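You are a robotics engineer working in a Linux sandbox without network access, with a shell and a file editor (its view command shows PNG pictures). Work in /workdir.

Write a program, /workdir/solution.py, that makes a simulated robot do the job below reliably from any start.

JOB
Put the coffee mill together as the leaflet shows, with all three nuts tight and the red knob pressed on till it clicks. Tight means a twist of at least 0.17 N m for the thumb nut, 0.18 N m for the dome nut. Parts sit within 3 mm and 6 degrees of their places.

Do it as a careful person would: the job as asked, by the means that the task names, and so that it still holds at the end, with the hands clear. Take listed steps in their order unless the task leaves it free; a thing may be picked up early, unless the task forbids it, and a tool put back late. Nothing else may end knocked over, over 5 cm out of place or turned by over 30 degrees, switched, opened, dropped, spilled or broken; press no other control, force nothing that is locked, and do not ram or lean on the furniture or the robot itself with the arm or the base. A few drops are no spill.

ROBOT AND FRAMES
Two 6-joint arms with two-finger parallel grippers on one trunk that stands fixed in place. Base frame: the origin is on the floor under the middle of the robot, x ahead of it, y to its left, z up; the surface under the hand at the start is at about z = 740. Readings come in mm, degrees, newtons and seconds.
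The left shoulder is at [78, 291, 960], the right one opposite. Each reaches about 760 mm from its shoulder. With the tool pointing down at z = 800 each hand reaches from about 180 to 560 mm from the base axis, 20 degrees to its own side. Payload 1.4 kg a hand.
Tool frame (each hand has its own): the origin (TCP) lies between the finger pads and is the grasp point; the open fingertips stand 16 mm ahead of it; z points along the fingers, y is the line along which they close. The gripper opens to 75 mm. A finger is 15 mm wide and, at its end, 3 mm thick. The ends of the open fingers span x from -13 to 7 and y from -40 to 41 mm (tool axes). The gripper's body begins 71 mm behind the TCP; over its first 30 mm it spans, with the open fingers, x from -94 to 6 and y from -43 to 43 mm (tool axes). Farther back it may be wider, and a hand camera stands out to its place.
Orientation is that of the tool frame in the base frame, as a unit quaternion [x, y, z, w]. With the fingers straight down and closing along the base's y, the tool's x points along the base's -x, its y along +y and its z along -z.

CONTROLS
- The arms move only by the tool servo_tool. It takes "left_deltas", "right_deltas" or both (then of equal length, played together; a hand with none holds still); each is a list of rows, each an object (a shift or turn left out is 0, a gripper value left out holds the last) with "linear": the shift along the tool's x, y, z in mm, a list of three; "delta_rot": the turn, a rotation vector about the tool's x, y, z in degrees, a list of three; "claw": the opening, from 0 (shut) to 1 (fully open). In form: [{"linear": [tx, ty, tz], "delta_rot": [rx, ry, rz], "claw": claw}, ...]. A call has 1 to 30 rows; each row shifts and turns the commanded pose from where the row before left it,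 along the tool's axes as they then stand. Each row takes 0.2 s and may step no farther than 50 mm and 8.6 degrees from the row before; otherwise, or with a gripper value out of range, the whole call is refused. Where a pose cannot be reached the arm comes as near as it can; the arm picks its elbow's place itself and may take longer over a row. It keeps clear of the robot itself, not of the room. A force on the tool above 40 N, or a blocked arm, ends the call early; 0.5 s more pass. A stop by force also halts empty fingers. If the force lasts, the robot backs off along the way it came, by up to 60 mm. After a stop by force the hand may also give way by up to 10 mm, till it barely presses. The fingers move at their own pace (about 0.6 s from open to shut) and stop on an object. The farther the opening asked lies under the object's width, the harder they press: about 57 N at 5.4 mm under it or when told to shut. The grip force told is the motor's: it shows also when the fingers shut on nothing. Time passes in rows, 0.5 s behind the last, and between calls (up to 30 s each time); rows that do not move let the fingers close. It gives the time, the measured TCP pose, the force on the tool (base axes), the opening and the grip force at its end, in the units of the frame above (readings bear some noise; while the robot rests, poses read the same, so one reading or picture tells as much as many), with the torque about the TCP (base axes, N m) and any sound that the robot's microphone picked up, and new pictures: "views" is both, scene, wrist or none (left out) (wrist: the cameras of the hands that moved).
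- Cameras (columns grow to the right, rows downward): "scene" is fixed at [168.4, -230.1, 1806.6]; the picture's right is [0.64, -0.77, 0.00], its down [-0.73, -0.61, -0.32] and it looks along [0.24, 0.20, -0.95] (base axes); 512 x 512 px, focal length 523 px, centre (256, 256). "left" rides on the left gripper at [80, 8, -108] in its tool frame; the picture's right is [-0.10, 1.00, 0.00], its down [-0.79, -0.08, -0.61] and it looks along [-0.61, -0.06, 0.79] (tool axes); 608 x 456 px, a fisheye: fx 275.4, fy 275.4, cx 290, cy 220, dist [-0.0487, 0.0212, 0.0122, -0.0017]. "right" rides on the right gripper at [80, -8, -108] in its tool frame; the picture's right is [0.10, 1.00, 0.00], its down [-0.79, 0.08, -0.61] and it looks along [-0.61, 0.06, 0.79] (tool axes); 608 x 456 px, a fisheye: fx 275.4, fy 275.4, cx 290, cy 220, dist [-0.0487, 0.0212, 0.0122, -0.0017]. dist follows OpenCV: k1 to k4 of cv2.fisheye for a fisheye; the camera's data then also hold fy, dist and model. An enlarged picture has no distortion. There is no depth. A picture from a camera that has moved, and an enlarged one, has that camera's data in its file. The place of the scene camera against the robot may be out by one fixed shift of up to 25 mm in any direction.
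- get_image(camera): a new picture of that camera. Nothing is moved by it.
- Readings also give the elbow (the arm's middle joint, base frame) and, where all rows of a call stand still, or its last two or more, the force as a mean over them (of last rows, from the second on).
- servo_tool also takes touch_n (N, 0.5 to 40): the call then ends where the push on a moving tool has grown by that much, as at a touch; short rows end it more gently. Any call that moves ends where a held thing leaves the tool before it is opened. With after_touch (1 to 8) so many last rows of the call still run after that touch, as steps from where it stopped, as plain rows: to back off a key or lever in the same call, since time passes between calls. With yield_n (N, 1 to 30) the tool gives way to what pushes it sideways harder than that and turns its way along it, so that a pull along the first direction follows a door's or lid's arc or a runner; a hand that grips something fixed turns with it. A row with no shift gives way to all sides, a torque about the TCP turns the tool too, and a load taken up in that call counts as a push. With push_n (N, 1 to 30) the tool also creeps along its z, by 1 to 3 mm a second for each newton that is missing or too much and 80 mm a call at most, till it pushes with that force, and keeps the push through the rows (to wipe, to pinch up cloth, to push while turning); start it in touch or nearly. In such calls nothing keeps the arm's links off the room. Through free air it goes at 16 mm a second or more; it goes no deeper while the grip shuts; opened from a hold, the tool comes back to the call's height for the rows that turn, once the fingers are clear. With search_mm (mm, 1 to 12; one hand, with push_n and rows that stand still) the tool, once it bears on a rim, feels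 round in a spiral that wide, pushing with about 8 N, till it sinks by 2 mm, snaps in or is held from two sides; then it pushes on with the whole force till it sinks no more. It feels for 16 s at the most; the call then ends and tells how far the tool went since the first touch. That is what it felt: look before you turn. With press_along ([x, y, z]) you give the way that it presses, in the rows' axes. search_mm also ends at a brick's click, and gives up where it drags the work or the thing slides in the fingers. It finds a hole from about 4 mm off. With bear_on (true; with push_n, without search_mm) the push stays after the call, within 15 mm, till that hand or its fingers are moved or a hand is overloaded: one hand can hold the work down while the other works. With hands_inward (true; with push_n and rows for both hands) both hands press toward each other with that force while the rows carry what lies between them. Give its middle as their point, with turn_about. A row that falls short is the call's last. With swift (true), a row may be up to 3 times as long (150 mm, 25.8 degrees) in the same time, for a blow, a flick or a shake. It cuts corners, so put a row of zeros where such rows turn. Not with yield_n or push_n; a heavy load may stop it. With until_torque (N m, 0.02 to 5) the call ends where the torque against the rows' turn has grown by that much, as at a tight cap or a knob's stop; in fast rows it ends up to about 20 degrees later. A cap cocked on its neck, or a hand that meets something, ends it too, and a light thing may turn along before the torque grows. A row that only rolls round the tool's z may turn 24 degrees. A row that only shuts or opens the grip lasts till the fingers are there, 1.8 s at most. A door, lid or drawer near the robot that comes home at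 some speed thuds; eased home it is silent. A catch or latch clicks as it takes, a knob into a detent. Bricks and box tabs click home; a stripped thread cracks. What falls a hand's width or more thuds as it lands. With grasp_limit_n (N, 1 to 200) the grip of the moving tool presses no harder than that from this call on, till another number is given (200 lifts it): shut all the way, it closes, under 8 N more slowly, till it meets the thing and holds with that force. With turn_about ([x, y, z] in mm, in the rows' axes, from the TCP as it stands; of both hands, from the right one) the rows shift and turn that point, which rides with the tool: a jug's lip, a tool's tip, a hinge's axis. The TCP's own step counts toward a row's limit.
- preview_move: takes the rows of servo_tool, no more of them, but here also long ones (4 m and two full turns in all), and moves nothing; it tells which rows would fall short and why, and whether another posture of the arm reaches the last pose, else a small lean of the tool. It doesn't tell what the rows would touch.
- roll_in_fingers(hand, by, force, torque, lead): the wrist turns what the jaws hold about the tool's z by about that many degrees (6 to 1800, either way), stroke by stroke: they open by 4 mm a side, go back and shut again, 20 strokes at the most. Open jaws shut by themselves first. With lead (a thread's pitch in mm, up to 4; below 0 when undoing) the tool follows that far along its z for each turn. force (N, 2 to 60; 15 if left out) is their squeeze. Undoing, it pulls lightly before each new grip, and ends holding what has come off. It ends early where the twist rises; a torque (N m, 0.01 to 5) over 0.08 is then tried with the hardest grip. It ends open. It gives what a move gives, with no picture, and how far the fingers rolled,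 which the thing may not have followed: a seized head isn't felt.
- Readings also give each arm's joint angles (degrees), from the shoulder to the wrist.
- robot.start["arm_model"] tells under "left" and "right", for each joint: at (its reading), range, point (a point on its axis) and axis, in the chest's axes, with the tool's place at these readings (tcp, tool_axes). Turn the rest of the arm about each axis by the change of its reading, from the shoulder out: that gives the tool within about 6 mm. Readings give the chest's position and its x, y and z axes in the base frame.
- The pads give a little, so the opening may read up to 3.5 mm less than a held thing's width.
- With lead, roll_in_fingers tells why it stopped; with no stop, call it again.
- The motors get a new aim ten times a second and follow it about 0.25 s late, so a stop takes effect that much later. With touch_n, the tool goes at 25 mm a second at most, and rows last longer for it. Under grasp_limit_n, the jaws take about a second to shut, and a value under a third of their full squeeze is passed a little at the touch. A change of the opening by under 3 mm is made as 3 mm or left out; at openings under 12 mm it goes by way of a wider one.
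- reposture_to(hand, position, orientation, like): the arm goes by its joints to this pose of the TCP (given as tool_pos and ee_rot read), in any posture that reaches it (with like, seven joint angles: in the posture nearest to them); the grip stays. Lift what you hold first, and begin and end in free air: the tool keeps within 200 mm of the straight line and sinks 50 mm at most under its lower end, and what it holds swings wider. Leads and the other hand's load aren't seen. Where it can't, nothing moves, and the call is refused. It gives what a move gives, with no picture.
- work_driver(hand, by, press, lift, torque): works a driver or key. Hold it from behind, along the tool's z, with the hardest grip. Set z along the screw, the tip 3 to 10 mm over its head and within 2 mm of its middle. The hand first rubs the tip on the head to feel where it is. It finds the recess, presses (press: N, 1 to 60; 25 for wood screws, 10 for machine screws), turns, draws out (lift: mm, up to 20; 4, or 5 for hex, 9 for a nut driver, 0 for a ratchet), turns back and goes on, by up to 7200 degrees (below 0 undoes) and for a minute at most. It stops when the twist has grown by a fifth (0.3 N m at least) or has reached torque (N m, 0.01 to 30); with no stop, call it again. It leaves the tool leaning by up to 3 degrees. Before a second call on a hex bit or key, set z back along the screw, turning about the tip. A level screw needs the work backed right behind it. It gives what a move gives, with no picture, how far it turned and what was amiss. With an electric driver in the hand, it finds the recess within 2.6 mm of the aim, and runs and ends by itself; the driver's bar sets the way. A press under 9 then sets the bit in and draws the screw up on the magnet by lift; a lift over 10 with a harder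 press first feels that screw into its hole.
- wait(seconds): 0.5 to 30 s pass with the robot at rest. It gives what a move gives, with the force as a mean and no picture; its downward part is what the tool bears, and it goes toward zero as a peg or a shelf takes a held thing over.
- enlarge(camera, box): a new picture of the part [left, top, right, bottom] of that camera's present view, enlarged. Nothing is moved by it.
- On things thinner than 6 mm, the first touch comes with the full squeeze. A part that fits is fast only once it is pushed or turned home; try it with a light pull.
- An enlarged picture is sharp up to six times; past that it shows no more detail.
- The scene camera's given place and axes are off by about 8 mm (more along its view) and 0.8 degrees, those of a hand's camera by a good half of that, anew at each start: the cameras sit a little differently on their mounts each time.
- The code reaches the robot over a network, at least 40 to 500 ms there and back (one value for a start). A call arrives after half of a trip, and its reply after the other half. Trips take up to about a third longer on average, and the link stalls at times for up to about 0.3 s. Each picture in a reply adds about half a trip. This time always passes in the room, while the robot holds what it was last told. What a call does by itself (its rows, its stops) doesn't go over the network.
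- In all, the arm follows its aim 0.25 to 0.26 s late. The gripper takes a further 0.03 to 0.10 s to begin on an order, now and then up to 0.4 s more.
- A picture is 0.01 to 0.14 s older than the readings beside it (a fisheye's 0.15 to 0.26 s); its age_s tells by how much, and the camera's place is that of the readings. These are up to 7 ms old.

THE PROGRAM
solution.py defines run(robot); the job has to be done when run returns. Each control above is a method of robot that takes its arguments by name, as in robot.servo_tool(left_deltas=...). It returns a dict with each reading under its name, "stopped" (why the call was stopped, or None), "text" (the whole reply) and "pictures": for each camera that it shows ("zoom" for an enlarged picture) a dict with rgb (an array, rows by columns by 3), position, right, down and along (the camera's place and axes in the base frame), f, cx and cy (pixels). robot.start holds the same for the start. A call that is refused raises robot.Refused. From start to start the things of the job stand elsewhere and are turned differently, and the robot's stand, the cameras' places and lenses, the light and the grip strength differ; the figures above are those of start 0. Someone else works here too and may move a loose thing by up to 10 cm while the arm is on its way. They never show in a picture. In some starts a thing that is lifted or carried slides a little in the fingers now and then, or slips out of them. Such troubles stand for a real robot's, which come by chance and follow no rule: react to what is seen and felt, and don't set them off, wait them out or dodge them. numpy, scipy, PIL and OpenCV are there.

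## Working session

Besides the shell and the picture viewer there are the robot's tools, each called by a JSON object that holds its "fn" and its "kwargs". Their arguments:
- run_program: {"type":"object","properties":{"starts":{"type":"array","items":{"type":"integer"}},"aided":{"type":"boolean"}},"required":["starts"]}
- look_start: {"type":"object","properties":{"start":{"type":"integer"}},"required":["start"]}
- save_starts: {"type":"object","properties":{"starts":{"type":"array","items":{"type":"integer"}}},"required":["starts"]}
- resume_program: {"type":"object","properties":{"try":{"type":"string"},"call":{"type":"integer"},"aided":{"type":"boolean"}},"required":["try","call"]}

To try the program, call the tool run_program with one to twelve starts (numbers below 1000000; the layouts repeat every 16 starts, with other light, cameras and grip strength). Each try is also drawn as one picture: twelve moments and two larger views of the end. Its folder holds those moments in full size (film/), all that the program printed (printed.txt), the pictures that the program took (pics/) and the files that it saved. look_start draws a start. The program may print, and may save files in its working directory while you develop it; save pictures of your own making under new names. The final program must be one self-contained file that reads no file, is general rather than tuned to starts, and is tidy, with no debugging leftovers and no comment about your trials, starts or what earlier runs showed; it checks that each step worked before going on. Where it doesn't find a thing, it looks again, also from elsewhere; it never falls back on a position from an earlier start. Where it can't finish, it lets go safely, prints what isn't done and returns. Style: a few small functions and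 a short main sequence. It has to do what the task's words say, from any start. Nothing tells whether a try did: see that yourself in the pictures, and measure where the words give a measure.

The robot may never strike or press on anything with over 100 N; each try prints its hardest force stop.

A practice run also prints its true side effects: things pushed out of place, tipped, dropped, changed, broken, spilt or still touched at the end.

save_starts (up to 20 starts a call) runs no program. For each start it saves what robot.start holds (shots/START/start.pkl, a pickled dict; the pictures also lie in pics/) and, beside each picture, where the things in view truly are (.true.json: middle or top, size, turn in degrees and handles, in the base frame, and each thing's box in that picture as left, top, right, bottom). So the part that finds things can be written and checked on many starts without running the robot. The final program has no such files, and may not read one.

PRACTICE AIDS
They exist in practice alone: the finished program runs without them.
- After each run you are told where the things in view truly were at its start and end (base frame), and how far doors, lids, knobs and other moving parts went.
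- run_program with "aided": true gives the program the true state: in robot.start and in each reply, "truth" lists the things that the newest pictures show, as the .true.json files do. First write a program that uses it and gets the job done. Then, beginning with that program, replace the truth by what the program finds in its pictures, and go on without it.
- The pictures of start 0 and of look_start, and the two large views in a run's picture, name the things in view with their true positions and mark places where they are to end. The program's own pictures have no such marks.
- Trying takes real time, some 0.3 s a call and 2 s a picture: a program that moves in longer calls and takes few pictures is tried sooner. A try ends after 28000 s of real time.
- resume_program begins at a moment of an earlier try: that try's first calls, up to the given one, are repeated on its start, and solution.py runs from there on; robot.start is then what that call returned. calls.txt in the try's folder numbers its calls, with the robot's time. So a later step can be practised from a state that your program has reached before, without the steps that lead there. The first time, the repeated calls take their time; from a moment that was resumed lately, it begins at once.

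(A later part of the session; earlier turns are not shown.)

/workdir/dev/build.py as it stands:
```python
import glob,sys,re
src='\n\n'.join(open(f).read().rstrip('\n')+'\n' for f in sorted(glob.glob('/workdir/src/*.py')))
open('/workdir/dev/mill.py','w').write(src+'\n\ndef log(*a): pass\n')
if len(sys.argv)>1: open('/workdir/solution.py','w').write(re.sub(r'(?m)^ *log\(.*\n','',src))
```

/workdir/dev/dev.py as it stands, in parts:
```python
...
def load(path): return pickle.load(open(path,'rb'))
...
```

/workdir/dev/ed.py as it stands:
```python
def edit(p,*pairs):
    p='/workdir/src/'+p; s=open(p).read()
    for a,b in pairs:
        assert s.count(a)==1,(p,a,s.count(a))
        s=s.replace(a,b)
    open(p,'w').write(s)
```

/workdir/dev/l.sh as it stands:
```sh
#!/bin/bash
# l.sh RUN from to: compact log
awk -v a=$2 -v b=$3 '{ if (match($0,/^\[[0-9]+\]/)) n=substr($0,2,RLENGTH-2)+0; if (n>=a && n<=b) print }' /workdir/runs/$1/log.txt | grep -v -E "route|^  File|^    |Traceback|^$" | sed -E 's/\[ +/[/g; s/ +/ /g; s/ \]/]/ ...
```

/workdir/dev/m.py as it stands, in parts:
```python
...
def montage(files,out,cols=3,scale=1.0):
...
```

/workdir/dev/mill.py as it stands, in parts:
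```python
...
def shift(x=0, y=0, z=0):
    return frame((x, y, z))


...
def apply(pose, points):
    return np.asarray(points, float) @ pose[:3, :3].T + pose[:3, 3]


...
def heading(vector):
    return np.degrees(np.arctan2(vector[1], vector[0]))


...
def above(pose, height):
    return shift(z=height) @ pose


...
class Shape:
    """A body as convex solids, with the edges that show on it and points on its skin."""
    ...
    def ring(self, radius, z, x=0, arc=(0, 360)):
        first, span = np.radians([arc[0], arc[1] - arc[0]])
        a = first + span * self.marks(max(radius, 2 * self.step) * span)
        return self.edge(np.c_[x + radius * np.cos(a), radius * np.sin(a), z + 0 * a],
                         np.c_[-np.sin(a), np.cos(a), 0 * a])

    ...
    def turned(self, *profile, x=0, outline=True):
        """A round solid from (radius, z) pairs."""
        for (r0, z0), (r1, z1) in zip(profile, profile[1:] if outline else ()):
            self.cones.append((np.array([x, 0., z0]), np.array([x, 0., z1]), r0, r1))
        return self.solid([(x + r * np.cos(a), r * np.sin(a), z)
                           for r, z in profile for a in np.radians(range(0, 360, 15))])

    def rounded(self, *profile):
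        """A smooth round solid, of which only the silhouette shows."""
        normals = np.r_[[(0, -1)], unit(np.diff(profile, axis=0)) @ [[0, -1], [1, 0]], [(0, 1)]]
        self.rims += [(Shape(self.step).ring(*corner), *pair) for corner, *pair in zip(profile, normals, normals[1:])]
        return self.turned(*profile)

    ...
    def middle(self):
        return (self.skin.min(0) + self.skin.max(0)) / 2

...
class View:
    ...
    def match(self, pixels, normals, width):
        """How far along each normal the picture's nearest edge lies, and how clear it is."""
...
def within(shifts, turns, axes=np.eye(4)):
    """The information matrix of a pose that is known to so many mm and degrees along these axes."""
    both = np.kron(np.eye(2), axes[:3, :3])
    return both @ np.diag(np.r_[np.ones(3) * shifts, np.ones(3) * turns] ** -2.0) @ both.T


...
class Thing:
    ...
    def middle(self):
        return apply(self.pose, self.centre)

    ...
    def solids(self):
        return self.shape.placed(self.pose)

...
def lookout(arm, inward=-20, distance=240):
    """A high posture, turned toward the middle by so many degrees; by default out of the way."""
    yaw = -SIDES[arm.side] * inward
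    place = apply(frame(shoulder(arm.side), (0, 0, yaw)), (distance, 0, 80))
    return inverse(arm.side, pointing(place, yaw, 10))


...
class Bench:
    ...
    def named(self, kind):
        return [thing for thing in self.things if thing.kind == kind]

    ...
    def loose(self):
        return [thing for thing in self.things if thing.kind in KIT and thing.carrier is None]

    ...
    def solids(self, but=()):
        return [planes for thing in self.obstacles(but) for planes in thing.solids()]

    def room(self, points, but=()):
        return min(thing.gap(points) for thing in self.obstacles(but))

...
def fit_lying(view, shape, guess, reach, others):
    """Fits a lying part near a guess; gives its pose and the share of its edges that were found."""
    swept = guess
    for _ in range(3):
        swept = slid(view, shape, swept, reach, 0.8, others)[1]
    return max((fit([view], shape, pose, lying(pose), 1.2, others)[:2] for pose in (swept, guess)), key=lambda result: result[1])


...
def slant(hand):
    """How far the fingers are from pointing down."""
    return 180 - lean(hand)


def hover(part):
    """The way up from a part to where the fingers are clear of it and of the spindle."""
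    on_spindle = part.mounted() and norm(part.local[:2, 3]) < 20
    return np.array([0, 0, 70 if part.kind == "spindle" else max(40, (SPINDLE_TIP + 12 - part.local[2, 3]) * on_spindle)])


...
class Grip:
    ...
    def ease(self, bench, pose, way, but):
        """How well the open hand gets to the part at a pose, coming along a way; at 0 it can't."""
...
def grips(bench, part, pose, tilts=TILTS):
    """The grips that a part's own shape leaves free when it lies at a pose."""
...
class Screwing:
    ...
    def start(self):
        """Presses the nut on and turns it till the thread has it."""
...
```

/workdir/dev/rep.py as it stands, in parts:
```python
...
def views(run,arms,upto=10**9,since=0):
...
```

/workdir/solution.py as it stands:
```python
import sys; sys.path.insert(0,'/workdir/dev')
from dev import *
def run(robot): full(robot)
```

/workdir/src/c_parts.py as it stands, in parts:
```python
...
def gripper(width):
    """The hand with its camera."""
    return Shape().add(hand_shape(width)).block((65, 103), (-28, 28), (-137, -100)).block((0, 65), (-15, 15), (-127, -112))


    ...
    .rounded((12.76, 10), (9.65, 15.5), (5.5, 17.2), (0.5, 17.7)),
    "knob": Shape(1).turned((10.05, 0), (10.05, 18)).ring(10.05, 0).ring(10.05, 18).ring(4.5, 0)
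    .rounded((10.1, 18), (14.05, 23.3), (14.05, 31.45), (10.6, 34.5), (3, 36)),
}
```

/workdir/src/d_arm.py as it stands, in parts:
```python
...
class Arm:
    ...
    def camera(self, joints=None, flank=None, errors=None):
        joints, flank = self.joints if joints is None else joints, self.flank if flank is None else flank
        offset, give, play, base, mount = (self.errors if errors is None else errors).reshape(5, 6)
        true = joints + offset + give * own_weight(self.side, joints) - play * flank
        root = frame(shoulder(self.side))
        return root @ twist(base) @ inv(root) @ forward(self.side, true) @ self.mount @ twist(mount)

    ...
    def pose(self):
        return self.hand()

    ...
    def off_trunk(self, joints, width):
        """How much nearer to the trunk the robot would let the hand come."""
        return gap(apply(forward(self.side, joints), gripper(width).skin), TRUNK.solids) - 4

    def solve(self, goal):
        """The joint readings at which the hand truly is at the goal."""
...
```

View /workdir/dev/m.png

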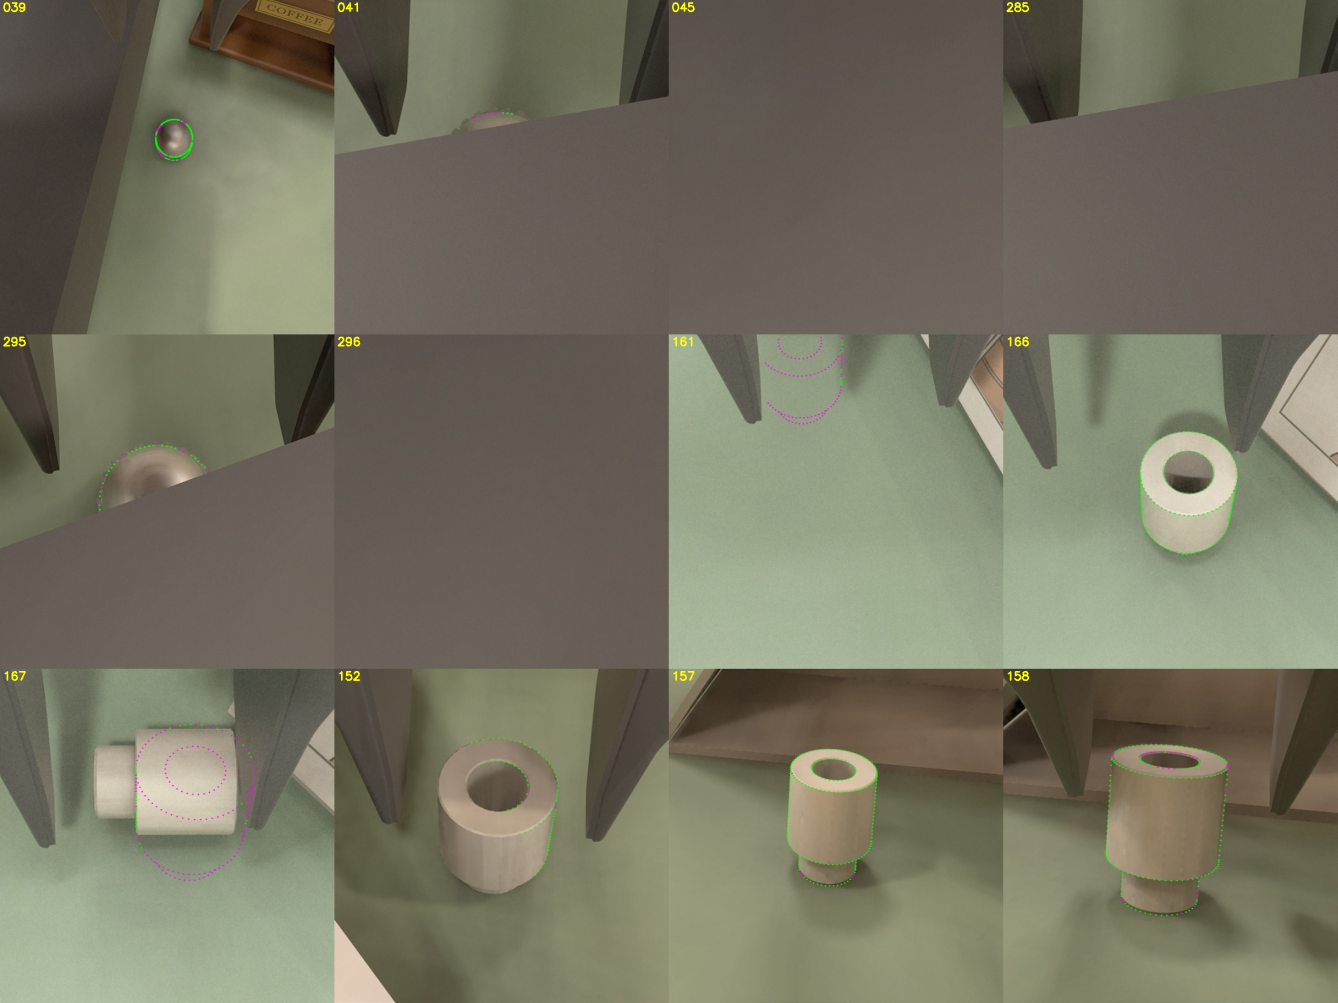

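```bash
cd /workdir/dev; python build.py; cat > t.py <<'E'
from rep import *
n,b=load('/workdir/runs/036_start23/9.pkl')
c=b.named('crank')[0]
print(c.pose[:3,3],heading(c.pose[:3,0]),b.trunk.pose[:3,3],[(t.kind,t.middle().round()) for t in b.loose()])
rows=[]
for g in grips(b,c,c.pose):
    h=c.pose@g.pose; hs=[h,above(h,40)]
    J=[g.arm.solve(x) for x in hs]
    if min(map(leeway,J))>-6:
        rows.append((g.arm.side,g.pose[:3,3].round(),round(heading(h[:3,1])-90),round(slant(h)),J[0].round(),round(min(map(leeway,J))),round(min(g.arm.off_trunk(j,g.opening) for j in J)),round(b.room(apply(h,gripper(g.opening).skin),[c])),round(g.ease(b,c.pose,hover(c),[c]),2)))
for r in rows: print(*r)
E
python t.py; python - <<'E'
import pickle
s=pickle.load(open('/workdir/shots/0/start.pkl','rb'))
for j in s['arm_model']['right']['joints'] if 'joints' in s['arm_model']['right'] else s['arm_model']['right'].items(): print(j)
E
```

```text
[ 213.86 -217.58  739.79] -170.578797576523 [-20.26   0.    -0.  ] [('knob', array([ 265., -229.,  753.])), ('crank', array([ 174., -224.,  752.])), ('dome nut', array([ 402., -227.,  750.]))]
right [ 0.  0. 18.] -11 0 [ 22.  15. 149.  11.  -2. -32.] 26 -21 -2 0.0
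right [ 1. -0. 19.] -11 8 [ 26.   9. 156.   4.  -6. -35.] 19 -26 -17 0.0
right [ 3. -1. 19.] -11 16 [ 31.   3. 162.  -2. -12. -40.] 13 -26 -22 0.0
left [ 4. -1. 19.] -11 24 [-76.  69.  44.  51.  21.  63.] 4 -26 -22 0.0
right [ 4. -1. 19.] -11 24 [ 37.  -0. 167.  -9. -19. -44.] 8 -26 -22 0.0
left [ 5. -2. 19.] -11 32 [-78.  65.  54.  43.  28.  64.] 2 -26 -22 0
right [ 5. -2. 19.] -11 32 [ 45.  -2. 172. -15. -27. -50.] 3 -26 -22 0.0
left [ 7. -3. 18.] -11 40 [-81.  63.  61.  36.  36.  65.] -1 -30 -22 0
right [ 7. -3. 18.] -11 40 [ 54.   1. 175. -22. -37. -57.] 0 -26 -22 0
left [ 9. -3. 18.] -11 48 [-83.  62.  66.  29.  44.  65.] -3 -33 -22 0
right [ 9. -3. 18.] -11 48 [ 64.   8. 177. -27. -47. -67.] -2 -26 -22 0
right [-1.  1. 19.] -11 8 [ 19.  21. 143.  19.   2. -28.] 32 -10 9 0.0
right [-3.  1. 19.] -11 16 [ 16.  28. 136.  26.   5. -25.] 39 -1 8 0.0
right [ 0.  0. 18.] 9 0 [ 26.  16. 148.  12.  -2. -16.] 27 -21 -2 0.0
right [ 1.  0. 19.] 9 8 [ 28.   9. 155.   3.  -4. -17.] 20 -26 -17 0.0
right [ 3.  0. 19.] 9 16 [ 30.   3. 163.  -6.  -7. -19.] 12 -36 -22 0.0
right [ 4.  0. 19.] 9 24 [ 34.  -2. 170. -15. -11. -22.] 5 -29 -22 0.0
right [ 6.  0. 19.] 9 32 [ 38.  -5. 177. -26. -16. -25.] -2 -26 -22 0
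right [-1.  0. 19.] 9 8 [ 24.  22. 140.  20.   0. -14.] 35 -9 8 0.0
right [-3.  0. 19.] 9 16 [ 23.  29. 133.  29.   2. -12.] 42 -1 2 0.0
right [ 0.  0. 18.] 29 0 [ 30.  16. 147.  12.  -2.   0.] 28 -21 -2 0.0
right [ 1.  1. 19.] 29 8 [ 30.   9. 155.   3.  -2.   0.] 20 -26 -17 0.0
right [ 3.  1. 19.] 29 16 [ 30.   3. 163.  -7.  -1.   0.] 12 -37 -22 0.0
right [ 4.  2. 19.] 29 24 [ 30.  -3. 171. -17.  -1.   0.] 4 -30 -22 0.0
right [ 5.  2. 19.] 29 32 [ 30.  -5. 179. -31.  -1.   0.] -4 -26 -22 0
left [-1. -0. 19.] 29 8 [-66.  79.  29.  67.  -9.  95.] -1 0 4 0
right [-1. -0. 19.] 29 8 [ 30.  23. 140.  21.  -2.   0.] 35 -10 4 0.0
left [-3. -1. 19.] 29 16 [-63.  78.  32.  64. -17.  92.] 7 16 0 0.0
right [-3. -1. 19.] 29 16 [ 30.  30. 132.  30.  -2.   0.] 43 -1 0 0.0
right [30.  0. 17.] 9 0 [ 28.  11. 155.   9.  -2. -18.] 20 -35 -26 0.0
right [31.  0. 18.] 9 8 [ 31.   4. 162.   2.  -4. -21.] 13 -46 -22 0.0
right [33.  0. 19.] 9 16 [ 35.  -3. 169.  -5.  -8. -24.] 6 -42 -22 0.0
right [34.  0. 19.] 9 24 [ 40.  -9. 175. -12. -13. -27.] 0 -37 -22 0
right [29.  0. 18.] 9 8 [ 26.  18. 147.  17.   1. -16.] 28 -20 -11 0.0
right [27.  0. 19.] 9 16 [ 25.  26. 140.  25.   2. -14.] 35 -7 6 0.0
right [58.  0. 17.] 9 0 [ 31.   7. 161.   8.  -2. -21.] 14 -52 -34 0.0
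right [59.  0. 18.] 9 8 [ 35.  -2. 167.   2.  -5. -25.] 8 -53 -25 0.0
right [61.  0. 19.] 9 16 [ 40. -10. 174.  -2.  -9. -29.] 1 -48 -22 0
right [62.  0. 19.] 9 24 [ 48. -18. 179.  -5. -16. -35.] -4 -56 -42 0
right [57.  0. 18.] 9 8 [ 29.  14. 154.  15.   1. -18.] 21 -43 -33 0.0
right [55.  0. 19.] 9 16 [ 27.  22. 147.  22.   3. -16.] 28 -32 -21 0.0
right [82.  0. 27.] -171 0 [ 67. -26. 179.  22.  -1. 123.] -5 -70 -76 0
left [80. -1. 28.] -141 16 [-81.  72.  36.  58. -15. -59.] -1 -71 -49 0
left [78. -2. 28.] -141 24 [-79.  65.  51.  46. -22. -60.] 1 -56 -33 0
left [77. -3. 28.] -141 32 [-76.  61.  61.  37. -30. -60.] 4 -38 -22 0.0
left [75. -4. 27.] -141 40 [-74.  58.  69.  29. -38. -61.] 6 -26 -20 0.0
left [74. -5. 27.] -141 48 [-72.  57.  75.  20. -45. -60.] 8 -26 -22 0.0
left [81. -2. 28.] -111 16 [-81.  68.  45.  48.  -9. -29.] -1 -80 -58 0
left [80. -4. 28.] -111 24 [-80.  59.  64.  31. -13. -29.] 0 -70 -47 0
left [79. -5. 28.] -111 32 [-79.  53.  78.  16. -17. -28.] 1 -49 -27 0
left [78. -7. 27.] -111 40 [-77.  49.  89.   1. -22. -27.] 3 -34 -22 0.0
left [77. -8. 27.] -111 48 [-76.  47.  98. -14. -26. -25.] 4 -26 -22 0.0
right [82.  0. 27.] -81 0 [ 19. -18. 176.  18.  -2. -99.] -1 -45 -26 0
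right [82. -1. 28.] -81 8 [  35.  -16.  173.   22.   -9. -115.] 2 -47 -26 0
left [82. -3. 28.] -81 16 [-82.  67.  47.  45.  -1.   1.] -2 -48 -26 0
left [82. -4. 28.] -81 24 [-82.  57.  68.  26.  -0.   1.] -2 -48 -26 0
left [82. -6. 28.] -81 32 [-82.  51.  83.   9.  -0.   1.] -2 -48 -25 0
left [82. -8. 27.] -81 40 [-82.  47.  95.  -7.   0.   1.] -2 -42 -22 0
left [ 82. -10.  27.] -81 48 [-82.  45. 105. -23.   1.   1.] -2 -30 -22 0
right [82.  1. 28.] -81 8 [  3. -14. 177.  13.   6. -82.] -2 -45 -26 0
right [82.  3. 28.] -81 16 [-12.  -3. 175.   9.  13. -67.] 0 -47 -26 0
right [82.  0. 27.] -51 0 [ 21. -10. 172.  14.  -2. -70.] 3 -27 -22 0.0
right [83. -1. 28.] -51 8 [ 34. -15. 172.  17.  -9. -84.] 3 -27 -22 0.0
left [83. -2. 28.] -51 16 [-82.  68.  44.  49.   7.  30.] -2 -38 -22 0
right [83. -2. 28.] -51 16 [ 48. -14. 171.  20. -17. -98.] 4 -28 -22 0.0
left [84. -4. 28.] -51 24 [-84.  59.  63.  32.  12.  30.] -4 -39 -22 0
right [84. -4. 28.] -51 24 [  62.   -8.  168.   24.  -23. -113.] 5 -30 -22 0.0
left [85. -5. 28.] -51 32 [-85.  53.  76.  18.  17.  30.] -5 -39 -22 0
right [81.  1. 28.] -51 8 [ 10.  -2. 169.  12.   5. -59.] 6 -26 -22 0.0
right [81.  3. 28.] -51 16 [  1.   7. 165.  13.  11. -50.] 10 -26 -22 0.0
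right [82.  0. 27.] -21 0 [ 27.  -4. 168.  12.  -2. -47.] 7 -26 -22 0.0
right [83. -1. 28.] -21 8 [ 36. -13. 171.  12.  -8. -56.] 4 -33 -22 0.0
left [85. -1. 28.] -21 16 [-82.  73.  33.  61.  13.  60.] -2 -49 -32 0
right [85. -1. 28.] -21 16 [ 48. -19. 174.  14. -16. -67.] 1 -35 -32 0
left [86. -2. 28.] -21 24 [-85.  66.  48.  50.  20.  62.] -5 -54 -32 0
right [86. -2. 28.] -21 24 [ 63. -19. 174.  17. -25. -82.] 1 -36 -32 0
right [87. -3. 28.] -21 32 [  78.  -12.  173.   19.  -33. -100.] 2 -38 -32 0
right [81.  1. 28.] -21 8 [ 20.   4. 163.  15.   4. -39.] 12 -24 -21 0.0
right [80.  1. 28.] -21 16 [ 15.  13. 157.  18.   7. -33.] 18 -22 -15 0.0
right [82.  0. 27.] 9 0 [ 35.  -1. 165.  12.  -1. -25.] 10 -54 -44 0.0
right [83.  0. 28.] 9 8 [ 40. -12. 171.   9.  -5. -30.] 4 -52 -34 0.0
right [85.  0. 28.] 9 16 [ 48. -23. 176.   9. -11. -36.] -1 -53 -38 0
right [86.  0. 28.] 9 24 [ 59. -34. 180.  13. -19. -46.] -5 -69 -65 0
right [81.  0. 28.] 9 8 [ 31.   8. 158.  16.   1. -21.] 17 -54 -52 0.0
right [79.  0. 28.] 9 16 [ 29.  16. 152.  22.   4. -18.] 23 -49 -39 0.0
left [82.  0. 27.] 39 0 [-78.  69.  43.  63.  -1. 116.] 2 -79 -44 0
right [82.  0. 27.] 39 0 [ 44.  -0. 164.  12.  -1.  -4.] 11 -75 -44 0.0
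right [83.  1. 28.] 39 8 [ 45. -11. 170.   8.  -2.  -5.] 5 -69 -34 0.0
right [85.  1. 28.] 39 16 [ 46. -25. 177.   7.  -3.  -6.] -2 -61 -26 0
left [81. -1. 28.] 39 8 [-75.  65.  54.  53.  -9. 114.] 4 -76 -50 0.0
right [81. -1. 28.] 39 8 [ 44.   9. 157.  17.  -1.  -3.] 18 -61 -50 0.0
left [80. -1. 28.] 39 16 [-73.  62.  62.  45. -16. 112.] 6 -57 -36 0.0
right [80. -1. 28.] 39 16 [ 43.  18. 150.  24.  -1.  -3.] 25 -47 -36 0.0
right [82.  0. 27.] 69 0 [ 53.  -1. 164.  12.  -1.  17.] 11 -71 -44 0.0
right [83.  1. 28.] 69 8 [ 50. -12. 171.   8.   1.  20.] 4 -68 -34 0.0
right [83.  3. 28.] 69 16 [ 45. -24. 177.   8.   5.  25.] -2 -60 -41 0
right [81. -1. 28.] 69 8 [ 56.   8. 158.  17.  -3.  14.] 17 -63 -46 0.0
right [81. -2. 28.] 69 16 [ 57.  17. 151.  23.  -5.  12.] 23 -52 -37 0.0
right [82.  0. 27.] -261 0 [ 62.  -4. 167.  12.  -1.  38.] 8 -28 -22 0.0
right [82.  1. 28.] -261 8 [ 54. -13. 171.  11.   5.  46.] 4 -36 -22 0.0
right [82.  3. 28.] -261 16 [ 43. -21. 175.  12.  12.  56.] 0 -47 -26 0
right [82.  4. 28.] -261 24 [ 29. -25. 177.  15.  21.  70.] -2 -47 -26 0
right [82.  6. 28.] -261 32 [ 12. -20. 177.  17.  30.  87.] -2 -47 -26 0
right [82.  8. 27.] -261 40 [ -4.  -7. 174.  19.  37. 109.] 1 -49 -26 0
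right [82. -1. 28.] -261 8 [ 68.   5. 161.  15.  -5.  33.] 12 -29 -22 0.0
right [82. -3. 28.] -261 16 [ 72.  14. 155.  20.  -9.  28.] 8 -31 -22 0.0
right [82.  0. 27.] -231 0 [ 69.  -8. 170.  13.  -1.  61.] 5 -28 -22 0.0
right [81.  1. 28.] -231 8 [ 57. -15. 172.  15.   7.  73.] 3 -29 -22 0.0
right [81.  3. 28.] -231 16 [ 43. -16. 172.  18.  15.  88.] 3 -29 -22 0.0
right [80.  4. 28.] -231 24 [ 28. -12. 171.  21.  22. 103.] 4 -30 -22 0.0
right [79.  5. 28.] -231 32 [ 15.  -3. 168.  25.  27. 119.] -1 -32 -22 0
right [83. -1. 28.] -231 8 [ 78.  -0. 167.  13.  -7.  52.] 2 -26 -22 0
right [83. -2. 28.] -231 16 [ 86.   9. 162.  15. -12.  44.] -6 -26 -22 0
left [82.  0. 27.] -201 0 [ -86.   69.   43.   62.   -2. -115.] -6 -54 -32 0
right [82.  0. 27.] -201 0 [ 72. -16. 175.  16.  -1.  88.] 0 -38 -32 0
right [81.  1. 28.] -201 8 [ 57. -17. 173.  20.   7. 104.] 2 -38 -32 0
right [80.  1. 28.] -201 16 [ 43. -12. 170.  24.  13. 119.] -1 -39 -32 0
('at', [-31.44, 5.19, 0.0, 94.95, 79.87, 90.72, -30.93])
('range', [[-148.0, 173.0], [-88.0, 118.0], [0.0, 0.0], [2.0, 175.0], [-88.0, 88.0], [2.0, 178.0], [-118.0, 118.0]])
('point', [[60.0, -300.0, -40.9], [77.1, -310.4, 0.0], [77.1, -310.4, 0.0], [97.4, -322.9, 262.9], [312.2, -454.2, 278.9], [345.9, -474.8, 204.9], [312.0, -454.6, 169.6]])
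('axis', [[0.0, 0.0, 1.0], [0.5216, 0.8532, 0.0], [0.0, 0.0, 0.0], [0.5216, 0.8532, 0.0], [0.5216, 0.8532, 0.0], [-0.8532, 0.5216, 0.0001], [-0.0067, -0.0107, -0.9999]])
('slides', [False, False, False, False, False, False, False])
('tcp', [267.1, -455.6, 38.9])
('tool_axes', [[-0.9999, 0.009, 0.0066], [0.0089, 0.9999, -0.0107], [-0.0067, -0.0107, -0.9999]])
```

```bash
cd /workdir/dev; python - <<'E'
import json,glob,numpy as np
for s in range(16):
    T={}
    for f in glob.glob(f'/workdir/shots/{s}/pics/*.true.json'):
        d=json.load(open(f)); d=d if isinstance(d,list) else d.get('things',d)
        for t in d:
            c=t.get('centre') or t.get('middle') or t.get('top'); T[(t['name'],round(c[0]/9),round(c[1]/9))]=c
    out=[]
    for (n,*_),c in T.items():
        r=[np.hypot(c[0]-60,c[1]-y) for y in(300,-300)]
        if n.split()[-1] in 'drawer spindle burr hopper bush lid collar crank nut knob' and (min(r)>560 or c[0]<240): out.append(f'{n.split()[0] if "nut" in n else n.split()[-1]}({c[0]:.0f},{c[1]:.0f}) r{min(r):.0f}')
    print(s,len(T),'; '.join(out))
E
```

```text
0 16 
1 16 
2 16 spindle(220,-63) r286; dome(229,-168) r214
3 16 
4 16 knob(634,-348) r576
5 16 spindle(221,-324) r163; collar(217,-142) r223
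6 14 
7 16 drawer(218,207) r183; collar(232,-106) r259; crank(194,-225) r154
8 16 collar(623,-340) r564
9 16 lid(633,294) r573
10 16 burr(661,309) r601
11 15 drawer(219,157) r214; dome(186,-145) r200
12 16 lid(652,253) r594
13 16 
14 16 crank(195,15) r315
15 16 lid(632,245) r575; collar(720,-299) r660
```

```bash
cd /workdir/dev; W=150 ./l.sh 036_start17 0 100 | grep -E "inspected|surround"; for r in ../runs/03[46]_start*; do grep -h "inspected dome" $r/log.txt | awk '$7>0.55' | head -3| awk -v r=${r#*start} '{printf "%s:%s ", r, $7}'; done; echo;  for k in bush collar "thumb nut" knob spindle crank "ring burr" hopper lid drawer; do echo -n "$k: "; grep -h "\] found $k" ../runs/03[46]_start*/log.txt | sed -E "s/.*found $k ([0-9.]+).*/\1/" | sort | tr '\n' ' '; echo; done
```

```text
[52] surroundings [200 -247.5 792.5 400] [597.5 85] -2.67
[54] inspected block #1 0.97 d[0 0 -0 -0 -0 -0] at [534.4 -72.4 742.2] lean 0.4 [540 -72.5 740]
[56] inspected knob #2 0.80 d[0 -0 0 0 0 0] at [475.2 -192.2 748.6] lean 77.9 [485 -210 740]
[58] inspected collar #3 0.82 d[0 -0 -0 0 -0 -0] at [547.5 -199.7 740.8] lean 0.3 [547.5 -200 740]
[60] inspected thumb nut #4 0.74 d[-0 0 -0 0 0 -0] at [397.2 -155.5 740.8] lean 0.1 [397.5 -155 740]
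[62] inspected thumb nut #5 0.74 d[0 -0 -0 -0 0 0] at [396.3 -154.3 740.9] lean 0.0 [397.4 -155.46 740]
[64] inspected thumb nut #6 0.91 d[0 -0 0 0 -0 -0] at [475.5 14.1 740.6] lean 0.2 [475 15 740]
[66] inspected dome nut #7 0.72 d[0 0 0 -0 0 0] at [355 -76.4 739.8] lean 0.1 [355 -77.5 740]
[68] inspected bush #8 0.64 d[-0 0 0 -0 -0 0] at [350.1 -76.6 739.6] lean 0.2 [355.21 -76.4 740]
[70] inspected crank #9 0.95 d[0 -0 0 -0 -0 -0] at [352.1 -183.5 741.6] lean 0.2 [352.5 -182.5 740]
[75] inspected drawer #10 0.61 d[-0 -0 0 -0 -0 0] at [276.9 319.4 740.7] lean 0.3 [350 315 740]
[77] inspected drawer #11 0.87 d[-0 0 0 0 -0 0] at [285.5 318.2 740.3] lean 0.1 [316.55 315.82 740]
[79] inspected lid #12 0.89 d[-0 -0 -0 -0 -0 -0] at [578.3 350.6 740.6] lean 0.2 [577.5 352.5 740]
[81] inspected hopper #13 0.91 d[-0 -0 0 0 0 -0] at [459.9 212.2 740.3] lean 0.3 [462.5 210 740]
[83] inspected spindle #14 0.87 d[-0 0 -0 -0 0 0] at [544.7 122.4 739.8] lean 0.2 [550 122.5 740]
[85] inspected ring burr #15 0.85 d[-0 0 -0 0 -0 0] at [538.9 230.2 740.1] lean 0.2 [525 227.5 740]
16:0.73 16:0.72 18:0.69 18:0.68 19:0.83 21:0.76 25:0.94 26:0.89 28:0.80 30:0.84 17:0.72 17:0.60 17:0.58 20:0.77 22:0.87 23:0.72 23:0.71 24:0.73 24:0.75 27:0.76 27:0.67 27:0.71 29:0.85 31:0.60 31:0.62 35:0.79 46:0.94 
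bush: 0.64 0.88 0.92 0.93 0.93 0.93 0.93 0.94 0.94 0.94 0.94 0.94 0.95 0.95 0.95 0.95 0.95 0.96 0.97 0.99 0.99 0.99 0.99 
collar: 0.79 0.8 0.82 0.82 0.82 0.83 0.84 0.84 0.84 0.84 0.85 0.85 0.85 0.86 0.86 0.86 0.86 0.87 0.9 0.93 0.94 
thumb nut: 0.72 0.73 0.74 0.75 0.75 0.75 0.75 0.75 0.76 0.76 0.76 0.77 0.77 0.77 0.77 0.77 0.77 0.77 0.77 0.78 0.78 0.78 0.78 0.78 0.78 0.78 0.79 0.8 0.82 0.85 0.85 0.88 0.89 0.89 0.9 0.9 0.91 0.93 
knob: 0.65 0.69 0.7 0.72 0.73 0.74 0.74 0.74 0.76 0.76 0.77 0.77 0.78 0.78 0.79 0.8 0.84 0.88 
spindle: 0.66 0.77 0.79 0.79 0.84 0.84 0.87 0.88 0.88 0.89 0.89 0.91 0.91 0.91 0.91 0.92 0.92 0.92 0.93 0.94 0.97 
crank: 0.79 0.79 0.83 0.83 0.84 0.85 0.87 0.87 0.87 0.88 0.88 0.89 0.89 0.89 0.89 0.91 0.93 0.94 0.95 
ring burr: 0.83 0.84 0.85 0.85 0.85 0.85 0.85 0.86 0.86 0.87 0.87 0.88 0.88 0.89 0.89 0.89 0.89 0.89 0.89 0.91 
hopper: 0.72 0.78 0.78 0.81 0.82 0.82 0.84 0.91 0.91 0.92 0.92 0.92 0.92 0.92 0.92 0.92 0.93 0.94 0.94 0.95 
lid: 0.81 0.83 0.83 0.86 0.87 0.88 0.88 0.89 0.89 0.89 0.89 0.91 0.92 0.92 0.96 0.97 0.97 0.97 
drawer: 0.78 0.81 0.86 0.87 0.87 0.88 0.88 0.88 0.89 0.9 0.91 0.92 0.93 0.93 0.93 0.94 0.94 0.94 0.94 0.94 0.94 0.95 0.95 0.95 0.95 
```

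```bash
cd /workdir/dev; python - <<'E'
import cv2,numpy as np,m
R='/workdir/runs/'
ims=[]
for f in ['036_start17/v/007','036_start17/v/008','036_start31/v/008','036_start31/v/009','036_start23/v/010','036_start23/v/011','036_start24/v/*','036_start31/v/003','036_start31/v/004','036_start31/v/005']:
    if '*' in f: continue
    im=cv2.imread(R+f+'.jpg'); g=((im[...,1]>200)&(im[...,0]<80)&(im[...,2]<80))|((im[...,1]<80)&(im[...,0]>200)&(im[...,2]>200))
    y,x=np.median(np.argwhere(g),0).astype(int); im=np.pad(im,((90,90),(90,90),(0,0)))
    ims.append(cv2.resize(im[y+10:y+170,x+10:x+170],None,fx=2,fy=2,interpolation=cv2.INTER_CUBIC))
m.montage(ims,'m.png',5,.9)
E
```

```text
(no output)
```

View /workdir/dev/m.png

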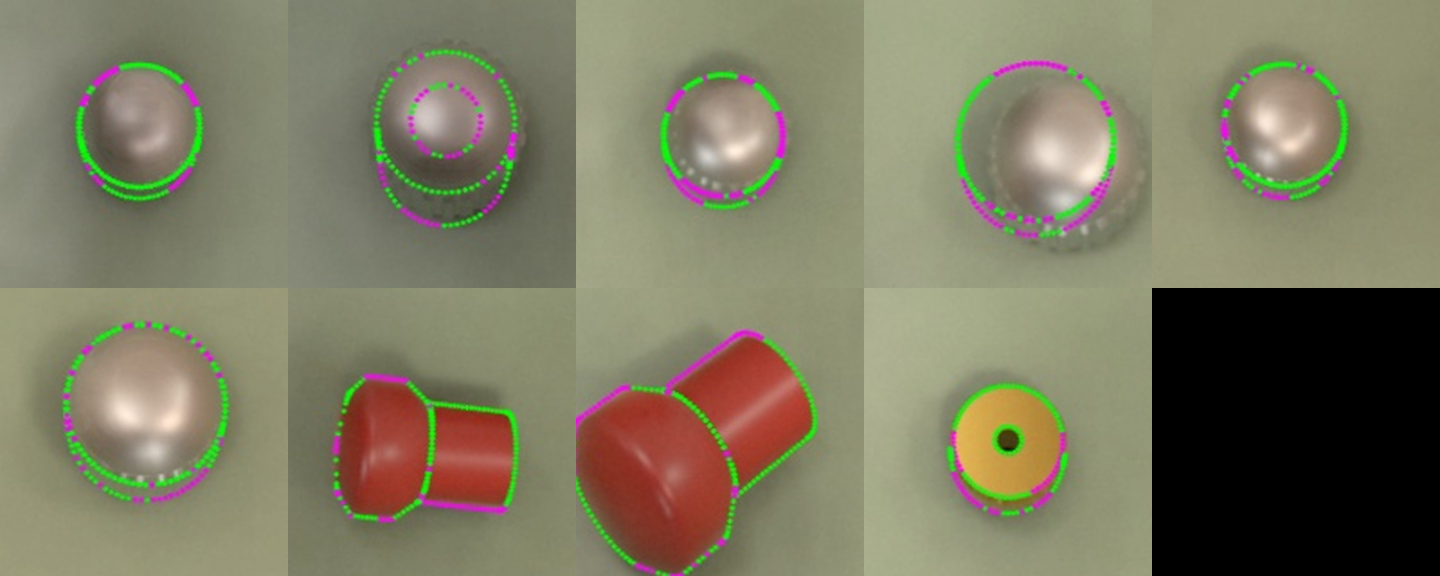

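```bash
cd /workdir/dev; cat > t_set.py <<'E'
"""collects the survey's close views of each part: set.pkl = [(run, kind, view, pose, others)]"""
from rep import *
import re
out=[]
for run in sorted(glob.glob('/workdir/runs/03[46]_start*')):
    if not os.path.exists(run+'/0.pkl'): continue
    n,b=load(run+'/0.pkl'); name=os.path.basename(run)
    L=[(int(m[1]),m[2]) for m in (re.match(r'\[(\d+)\] inspected (.*?) #',l) for l in open(run+'/log.txt')) if m and int(m[1])<=n]
    for a in b.arms: a.joints=lookout(a)
    V=views(name,b.arms,n,L[0][0])
    for k,kind in L:
        v=V[k]; c=v.ray(np.array(v.rgb.shape[1::-1])/2); p=v.camera[:3,3]+c*(755-v.camera[2,3])/c[2]
        T=b.named(kind)
        if not T: continue
        t=min(T,key=lambda t:norm(t.middle()-p))
        if norm(t.middle()-p)<90: out.append((name,k,kind,v,t.pose,b.solids([t,*b.named('kerb')]),v.arm.mat_tint))
for o in out: o[3].arm=None
pickle.dump(out,open('set.pkl','wb')); print(len(out))
E
python t_set.py; cat > t.py <<'E'
from rep import *
import copy
S=load('set.pkl')
def scaled(sh,k):
    s=copy.copy(sh); s.points=sh.points*k; s.skin=sh.skin*k; s.solids=[p*[1,1,1,k] for p in sh.solids]
    s.cones=[(a*k,b*k,r*k,q*k) for a,b,r,q in sh.cones]; s.rims=[(scaled(r,k),x,y) for r,x,y in sh.rims]; return s
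for kind in ('knob','dome nut','thumb nut','collar','bush','lid','ring burr'):
    R=[]
    for name,n,k,v,pose,others,_ in S:
        if k==kind:
            pose=fit_lying(v,SHAPES[k],pose,8,others)[0]
            R.append([fit([v],scaled(SHAPES[k],s),pose,within((15,15,.3),(.6,.6,20),inv(pose)),1,others)[1] for s in (.94,.96,.98,1,1.02,1.04)])
    print(kind,len(R),np.mean(R,0))
E
python t.py; grep -h -A12 '"crank knob"' ../shots/0/pics/000_scene.true.json | head -30 | tr -d '\n ' | cut -c1-400
```

```text
263
knob 27 [0.68 0.8  0.85 0.76 0.62 0.53]
dome nut 21 [0.64 0.65 0.72 0.76 0.69 0.59]
thumb nut 53 [0.47 0.54 0.66 0.78 0.77 0.66]
collar 18 [0.48 0.6  0.77 0.85 0.77 0.64]
bush 18 [0.56 0.69 0.87 0.94 0.87 0.69]
lid 18 [0.33 0.42 0.64 0.9  0.71 0.48]
ring burr 19 [0.57 0.59 0.72 0.86 0.68 0.51]
{"time_s":0.0,"things":[{"name":"millcase","centre":[481.0,15.0,796.0],"size":[140.0,140.0,112.0],"yaw":-86.0,"tilt":0,"foot_top_z":[740.0,852.0],"box":[212,179,306,282]},{"name":"groundsdrawer","centre":[298.0,193.0,763.0],"size":[96.0,132.0,46.0],"yaw":-95.0,"tilt":0,"foot_top_z":[740.0,786.0],"box":[104,211,176,280]},{"name":"burrspindle","centre":[571.0,-260.0,797.0],"size":[31.0,31.0,113.0],"
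```

```bash
cd /workdir/dev; python - <<'E'
import json
d=json.load(open('/workdir/shots/0/pics/000_scene.true.json'))
for t in d['things']: print(t['name'],t['size'],t['centre'][2],t['tilt'],t['foot_top_z'])
E
cat > t.py <<'E'
from rep import *
S=[s for s in load('set.pkl') if s[2]=='knob']
def knob(r,h,R,z0,z1,r2,z2,top):
    return Shape(1).turned((r,0),(r,h)).ring(r,0).ring(r,h).ring(4.5,0).rounded((r+.05,h),(R,z0),(R,z1),(r2,z2),(3,top))
P=[fit_lying(s[3],SHAPES['knob'],s[4],8,s[5])[0] for s in S]
def score(x):
    sh=knob(*x); out=[]
    for s,p in zip(S,P):
        p=shift(z=740.4-apply(p,sh.skin)[:,2].min())@p
        out.append(fit([s[3]],sh,p,within((15,15,.7),(1.5,1.5,20),inv(p)),1,s[5])[1])
    return np.mean(out)
x=np.array([10.05,18,14.05,23.3,31.45,10.6,34.5,36]); best=score(x); print(best)
for step in (.3,.3,.15,.15):
    for i in range(8):
        for d in (-step,step):
            y=x.copy(); y[i]+=d*(1 if i in(0,2) else 2); sc=score(y)
            if sc>best+.001: x,best=y,sc; break
    print(x,best,flush=True)
E
time python t.py
```

```text
mill case [140.0, 140.0, 112.0] 796.0 0 [740.0, 852.0]
grounds drawer [96.0, 132.0, 46.0] 763.0 0 [740.0, 786.0]
burr spindle [31.0, 31.0, 113.0] 797.0 0 [740.0, 853.0]
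ring burr [52.0, 41.0, 22.0] 751.0 0 [740.0, 762.0]
copper hopper [158.0, 64.0, 46.0] 763.0 0 [740.0, 786.0]
bearing bush [20.0, 20.0, 27.0] 754.0 0 [740.0, 767.0]
hopper lid [66.0, 66.0, 14.0] 747.0 0 [740.0, 754.0]
notched collar [33.0, 33.0, 9.0] 744.0 0 [740.0, 749.0]
mill crank [103.0, 21.0, 26.0] 753.0 0 [740.0, 766.0]
thumb nut [24.0, 24.0, 14.0] 747.0 0 [740.0, 754.0]
thumb nut [24.0, 24.0, 14.0] 747.0 0 [740.0, 754.0]
dome nut [25.0, 25.0, 18.0] 749.0 0 [740.0, 757.0]
crank knob [28.0, 28.0, 36.0] 753.0 78 [735.0, 770.0]
seal stand [56.0, 56.0, 18.0] 749.0 0 [740.0, 758.0]
dark bar [244.0, 16.0, 16.0] 748.0 0 [740.0, 756.0]
dark bar [244.0, 16.0, 16.0] 748.0 0 [740.0, 756.0]
0.7010949505726766
[ 9.75 18.   13.75 23.9  30.85 10.   34.5  36.  ] 0.879143427569462
[ 9.75 17.4  13.75 23.3  30.85  9.4  34.5  36.  ] 0.892903166586825
[ 9.6  17.4  13.6  23.3  31.15  9.7  34.5  36.  ] 0.91639757871106
[ 9.6  17.4  13.6  23.3  31.15  9.7  34.5  36.  ] 0.91639757871106
real	1m6.059s
user	1m4.012s
sys	0m1.208s
```

```bash
cd /workdir/dev; cat > t.py <<'E'
from rep import *
def dome(r0,r1,z1,r2,z2,r3,z3,r4,z4):
    return Shape(1,.35).turned((r0,0),(r1,z1),(r2,z2)).ring(r1,z1).ring(r2,z2).ring(3.3,0).rounded((r2-.03,z2),(r3,z3),(r4,z4),(.5,17.7))
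def thumb(r0,z0,r1,z1,r2,z2,r3):
    return Shape(1).turned((r0,0),(r0,z0)).turned((r1,z0),(r1,z1)).ring(r0,0).ring(r1,z0+.1).ring(r2,z2).ring(r3,z2)
def collar(r0,z0,r1,z1,r2):
    return Shape(1).turned((r0,z0),(r0,8),outline=False).ring(r0,z0).ring(r1,z1).ring(r2,z1)
kind,make,x={'d':('dome nut',dome,[11.3,12.66,1.06,12.79,10,9.65,15.5,5.5,17.2]),'t':('thumb nut',thumb,[6.95,4.4,12.15,13,11.5,14,2.8]),'c':('collar',collar,[16.95,.7,16.07,9,5.43])}[sys.argv[1]]
S=[s for s in load('set.pkl') if s[2]==kind][:28]
P=[fit_lying(s[3],SHAPES[kind],s[4],8,s[5])[0] for s in S]
def score(x):
    sh=make(*x); out=[]
    for s,p in zip(S,P):
        p=shift(z=740.4-apply(p,sh.skin)[:,2].min())@p
        out.append(fit([s[3]],sh,p,within((15,15,.7),(.6,.6,20),inv(p)),1,s[5])[1])
    return np.mean(out)
x=np.array(x,float); best=score(x); print(kind,best)
for step in (.4,.3,.15,.15):
    for i in range(len(x)):
        for d in (-step,step):
            y=x.copy(); y[i]+=d; sc=score(y)
            if sc>best+.002: x,best=y,sc; break
    print(kind,x,best,flush=True)
E
(python t.py d; python t.py c) > m1.txt & python t.py t; wait; cat m1.txt
```

```text
thumb nut 0.7550848334248659
thumb nut [ 6.95  4.4  12.15 13.4  11.9  14.    2.8 ] 0.7893237869225844
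thumb nut [ 6.95  4.4  12.15 13.4  12.2  13.7   2.5 ] 0.8392665432755573
thumb nut [ 6.95  4.4  12.   13.4  12.2  13.7   2.5 ] 0.8486408109503465
thumb nut [ 6.95  4.4  12.   13.4  12.2  13.7   2.5 ] 0.8486408109503465
dome nut 0.7541165948092564
dome nut [11.3  12.26  1.06 12.79 10.    9.65 15.5   5.5  17.2 ] 0.7596425548043484
dome nut [11.3  12.26  0.76 12.79 10.    9.65 15.5   5.5  17.2 ] 0.7618829780305603
dome nut [11.3  12.26  0.76 12.79 10.    9.65 15.5   5.5  17.2 ] 0.7618829780305603
dome nut [11.3  12.26  0.76 12.79 10.    9.65 15.5   5.5  17.2 ] 0.7618829780305603
collar 0.8450928265205684
collar [16.55  0.7  16.07  9.    5.43] 0.8665892470947474
collar [16.25  0.4  16.07  9.    5.43] 0.8788989095381399
collar [16.1   0.4  16.07  9.    5.28] 0.8864583144102243
collar [16.1   0.25 16.07  9.    5.28] 0.8885370557475469
```

```bash
cd /workdir/dev; python - <<'E'
from ed import edit
edit('c_parts.py',('''Shape(1).turned((10.05, 0), (10.05, 18)).ring(10.05, 0).ring(10.05, 18).ring(4.5, 0)
    .rounded((10.1, 18), (14.05, 23.3), (14.05, 31.45), (10.6, 34.5), (3, 36)),''','''Shape(1).turned((9.6, 0), (9.6, 17.4)).ring(9.6, 0).ring(9.6, 17.4).ring(4.5, 0)
    .rounded((9.65, 17.4), (13.6, 23.3), (13.6, 31.15), (9.7, 34.5), (3, 36)),'''))
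E
W=170 ./l.sh 036_start46 85 145; python j.py 036_start46 117 122 | cut -c1-170; python j.py 036_start46 136 141 | cut -c1-170; echo; W=170 ./l.sh 036_start22 88 122;
```

```text
[88] refit mill #15 0.93 d[0.2 0.3 -0.4 -0.1 -0.2 -0] at [380.7 31.1 739.6] lean 0.2
[92] refit mill #16 0.93 d[-0.4 -0.2 0.3 -0 0 0] at [381.2 31.2 740] lean 0.2
[94] shut case 47.3 [2.24 -0.53 -1.05 0.57 0.94 0.18]
[96] skimmed [-3.43 -1.51 11.17 -0.26 -0.06 0.27]
[98] lowered [-1.33 -3.87 5.42 -0.28 0.05 0.18]
[102] refit mill #17 0.92 d[1.7 -4.3 -6.1 0 -0.4 0.2] at [301.5 -40.7 739.4] lean 0.5
[102] stand [301.5 -40.66] 172.96 True []
[102] fetch drawer left 0.0
[106] locate drawer #18 0.93 d[1.2 -0 0.1 -0.1 -0.4 -0.1] at [238.2 246.2 740.6] lean 0.4
[110] locate drawer #19 0.93 d[-0.1 0.3 -1.3 -0.1 0.1 -0.3] at [238.5 246.3 739.3] lean 0.4
[120] shut drawer 0.0 [4.23 2.46 -17.64 -20.55 9.65 3.67]
Held up: the left arm was held up: out of reach.
[122] !! the left arm was held up: out of reach <assemble insert_drawer __init__ fetch pick_up take jaws send>
[130] case case #20 0.94 d[-3.7 -0.3 -0.4 -0.1 0 0.1] at [305.2 -40.8 739.6] lean 0.1
[130] stand [305.24 -40.8] 173.03 True []
[130] fetch drawer left 0.0
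[135] locate drawer #21 0.92 d[3.3 -11.8 1.1 0.1 0.2 0.9] at [226.2 247.6 740.4] lean 0.2
[138] locate drawer #22 0.91 d[1 -0.8 -2.3 -0.3 0 -0.3] at [225.1 247.2 738.3] lean 0.5
Held up: the left arm was held up: stopped in row 4 (left hand): the force on the tool passed its limit at 50 N (the readings are from after the stop); the commanded pose
[140] !! the left arm was held up: stopped in row 4 (left hand): the force on the tool passed its limit at 50 N (the readings are from after the stop); the commanded pose
117 310 L [  1.50  18.40 132.97  49.43  -0.10  64.82] lead [-0.59  2.61  2.51 -7.67  1.13  0.57] F [  4.70   4.70  22.80] M [ 0.21 -0.53  0.02] 21.8
118 312 L [  1.45  21.17 130.43  52.12  -0.14  64.24] lead [-0.70  2.37  2.54 -7.72  1.32  0.78] F [  7.10   3.70  22.10] M [ 0.15 -0.33  0.08] 21.8
119 313 L [   1.21   23.81  127.81   54.73    0.12   64.17] lead [-0.63  2.20  2.61 -7.61  1.21  0.69] F [  5.60   4.00  20.10] M [ 0.20 -0.46 -0.01] 21.8
120 314 L [  0.94  23.98 128.63  53.56  -0.51  64.20] lead [-0.36  2.03  1.80 -6.44  1.84  0.66] F [  3.00   1.00  15.70] M [ 0.15 -0.02 -0.08] 0.0
121 316 L [  1.04  23.82 128.57  54.44  -0.77  64.26] lead [-0.46  2.19  1.86 -7.32  2.10  0.61] F [ 1.60  1.00 -0.30] M [-0.01  0.06  0.00] 22.0
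122 316 L [  1.10  23.90 128.49  54.54  -0.80  64.19] lead [-0.06 -0.08  0.08 -0.09  0.03  0.07] F [ 0.10  0.00 -0.10] M [ 0.02  0.01 -0.02] 22.0
136 356 L [ -9.29  -8.52 151.36  40.41  -0.61  79.23] lead [ 0.03  0.80 -0.25 -0.68  0.36 -0.01] F [-0.90  1.70  1.80] M [-0.03  0.05 -0.07] 22.0
137 358 L [ -8.34  -1.57 153.05  35.06  -1.41  77.93] lead [-0.92  2.52  2.28 -8.23  1.17  1.28] F [-1.60  7.00 29.70] M [ 0.13 -0.67  0.15] 21.3
139 360 L [ -8.52  -1.99 152.74  35.61  -1.43  78.05] lead [ -1.03   4.41   2.98 -10.39   1.29   1.14] F [-0.40  0.80  7.20] M [ 0.06 -0.31  0.02] 22.0
140 360 L [ -8.36  -1.99 152.69  35.84  -1.58  77.94] lead [-0.16  0.01  0.05 -0.23  0.14  0.11] F [ 0.60  0.50  1.60] M [ 0.10 -0.19  0.04] 22.0
141 361 L [ -8.40  -1.81 152.55  35.96  -1.57  77.92] lead [-0.12 -0.18  0.19 -0.35  0.14  0.13] F [ 0.20  1.50 -0.20] M [ 0.08 -0.16 -0.02] 22.0

[88] refit mill #15 0.89 d[-0.4 0.4 0.4 0.1 0.1 0] at [321.9 93.1 739.5] lean 0.2
[97] shut case 47.2 [3.75 -0.89 -3.88 1.01 1.42 1.34]
[99] skimmed [3.09 4.18 11.75 0.73 -0.93 1.3]
Held up: the left arm was held up: stopped in row 4 (left hand): the force on the tool passed its limit at 40 N (the readings are from after the stop); the commanded pose
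[102] !! the left arm was held up: stopped in row 4 (left hand): the force on the tool passed its limit at 40 N (the readings are from after the stop); the commanded pose
[109] case case #16 0.92 d[1 -3.2 -0.5 -0.2 0 -1.1] at [328.4 93.1 739.5] lean 0.2
[109] stand [328.44 93.08] -163.48 True []
[109] fetch drawer left 0.0
[114] locate drawer #17 0.92 d[1.2 0.5 1 0 -0.3 0.2] at [282.4 261.2 741.4] lean 0.8
[117] locate drawer #18 0.93 d[-0.1 -1.5 -3.8 -0.4 0.4 -0.2] at [280.8 260.9 737.9] lean 0.7
Held up: the left arm was held up: stopped in row 4 (left hand): the force on the tool passed its limit at 50 N (the readings are from after the stop); the commanded pose
[119] !! the left arm was held up: stopped in row 4 (left hand): the force on the tool passed its limit at 50 N (the readings are from after the stop); the commanded pose
```

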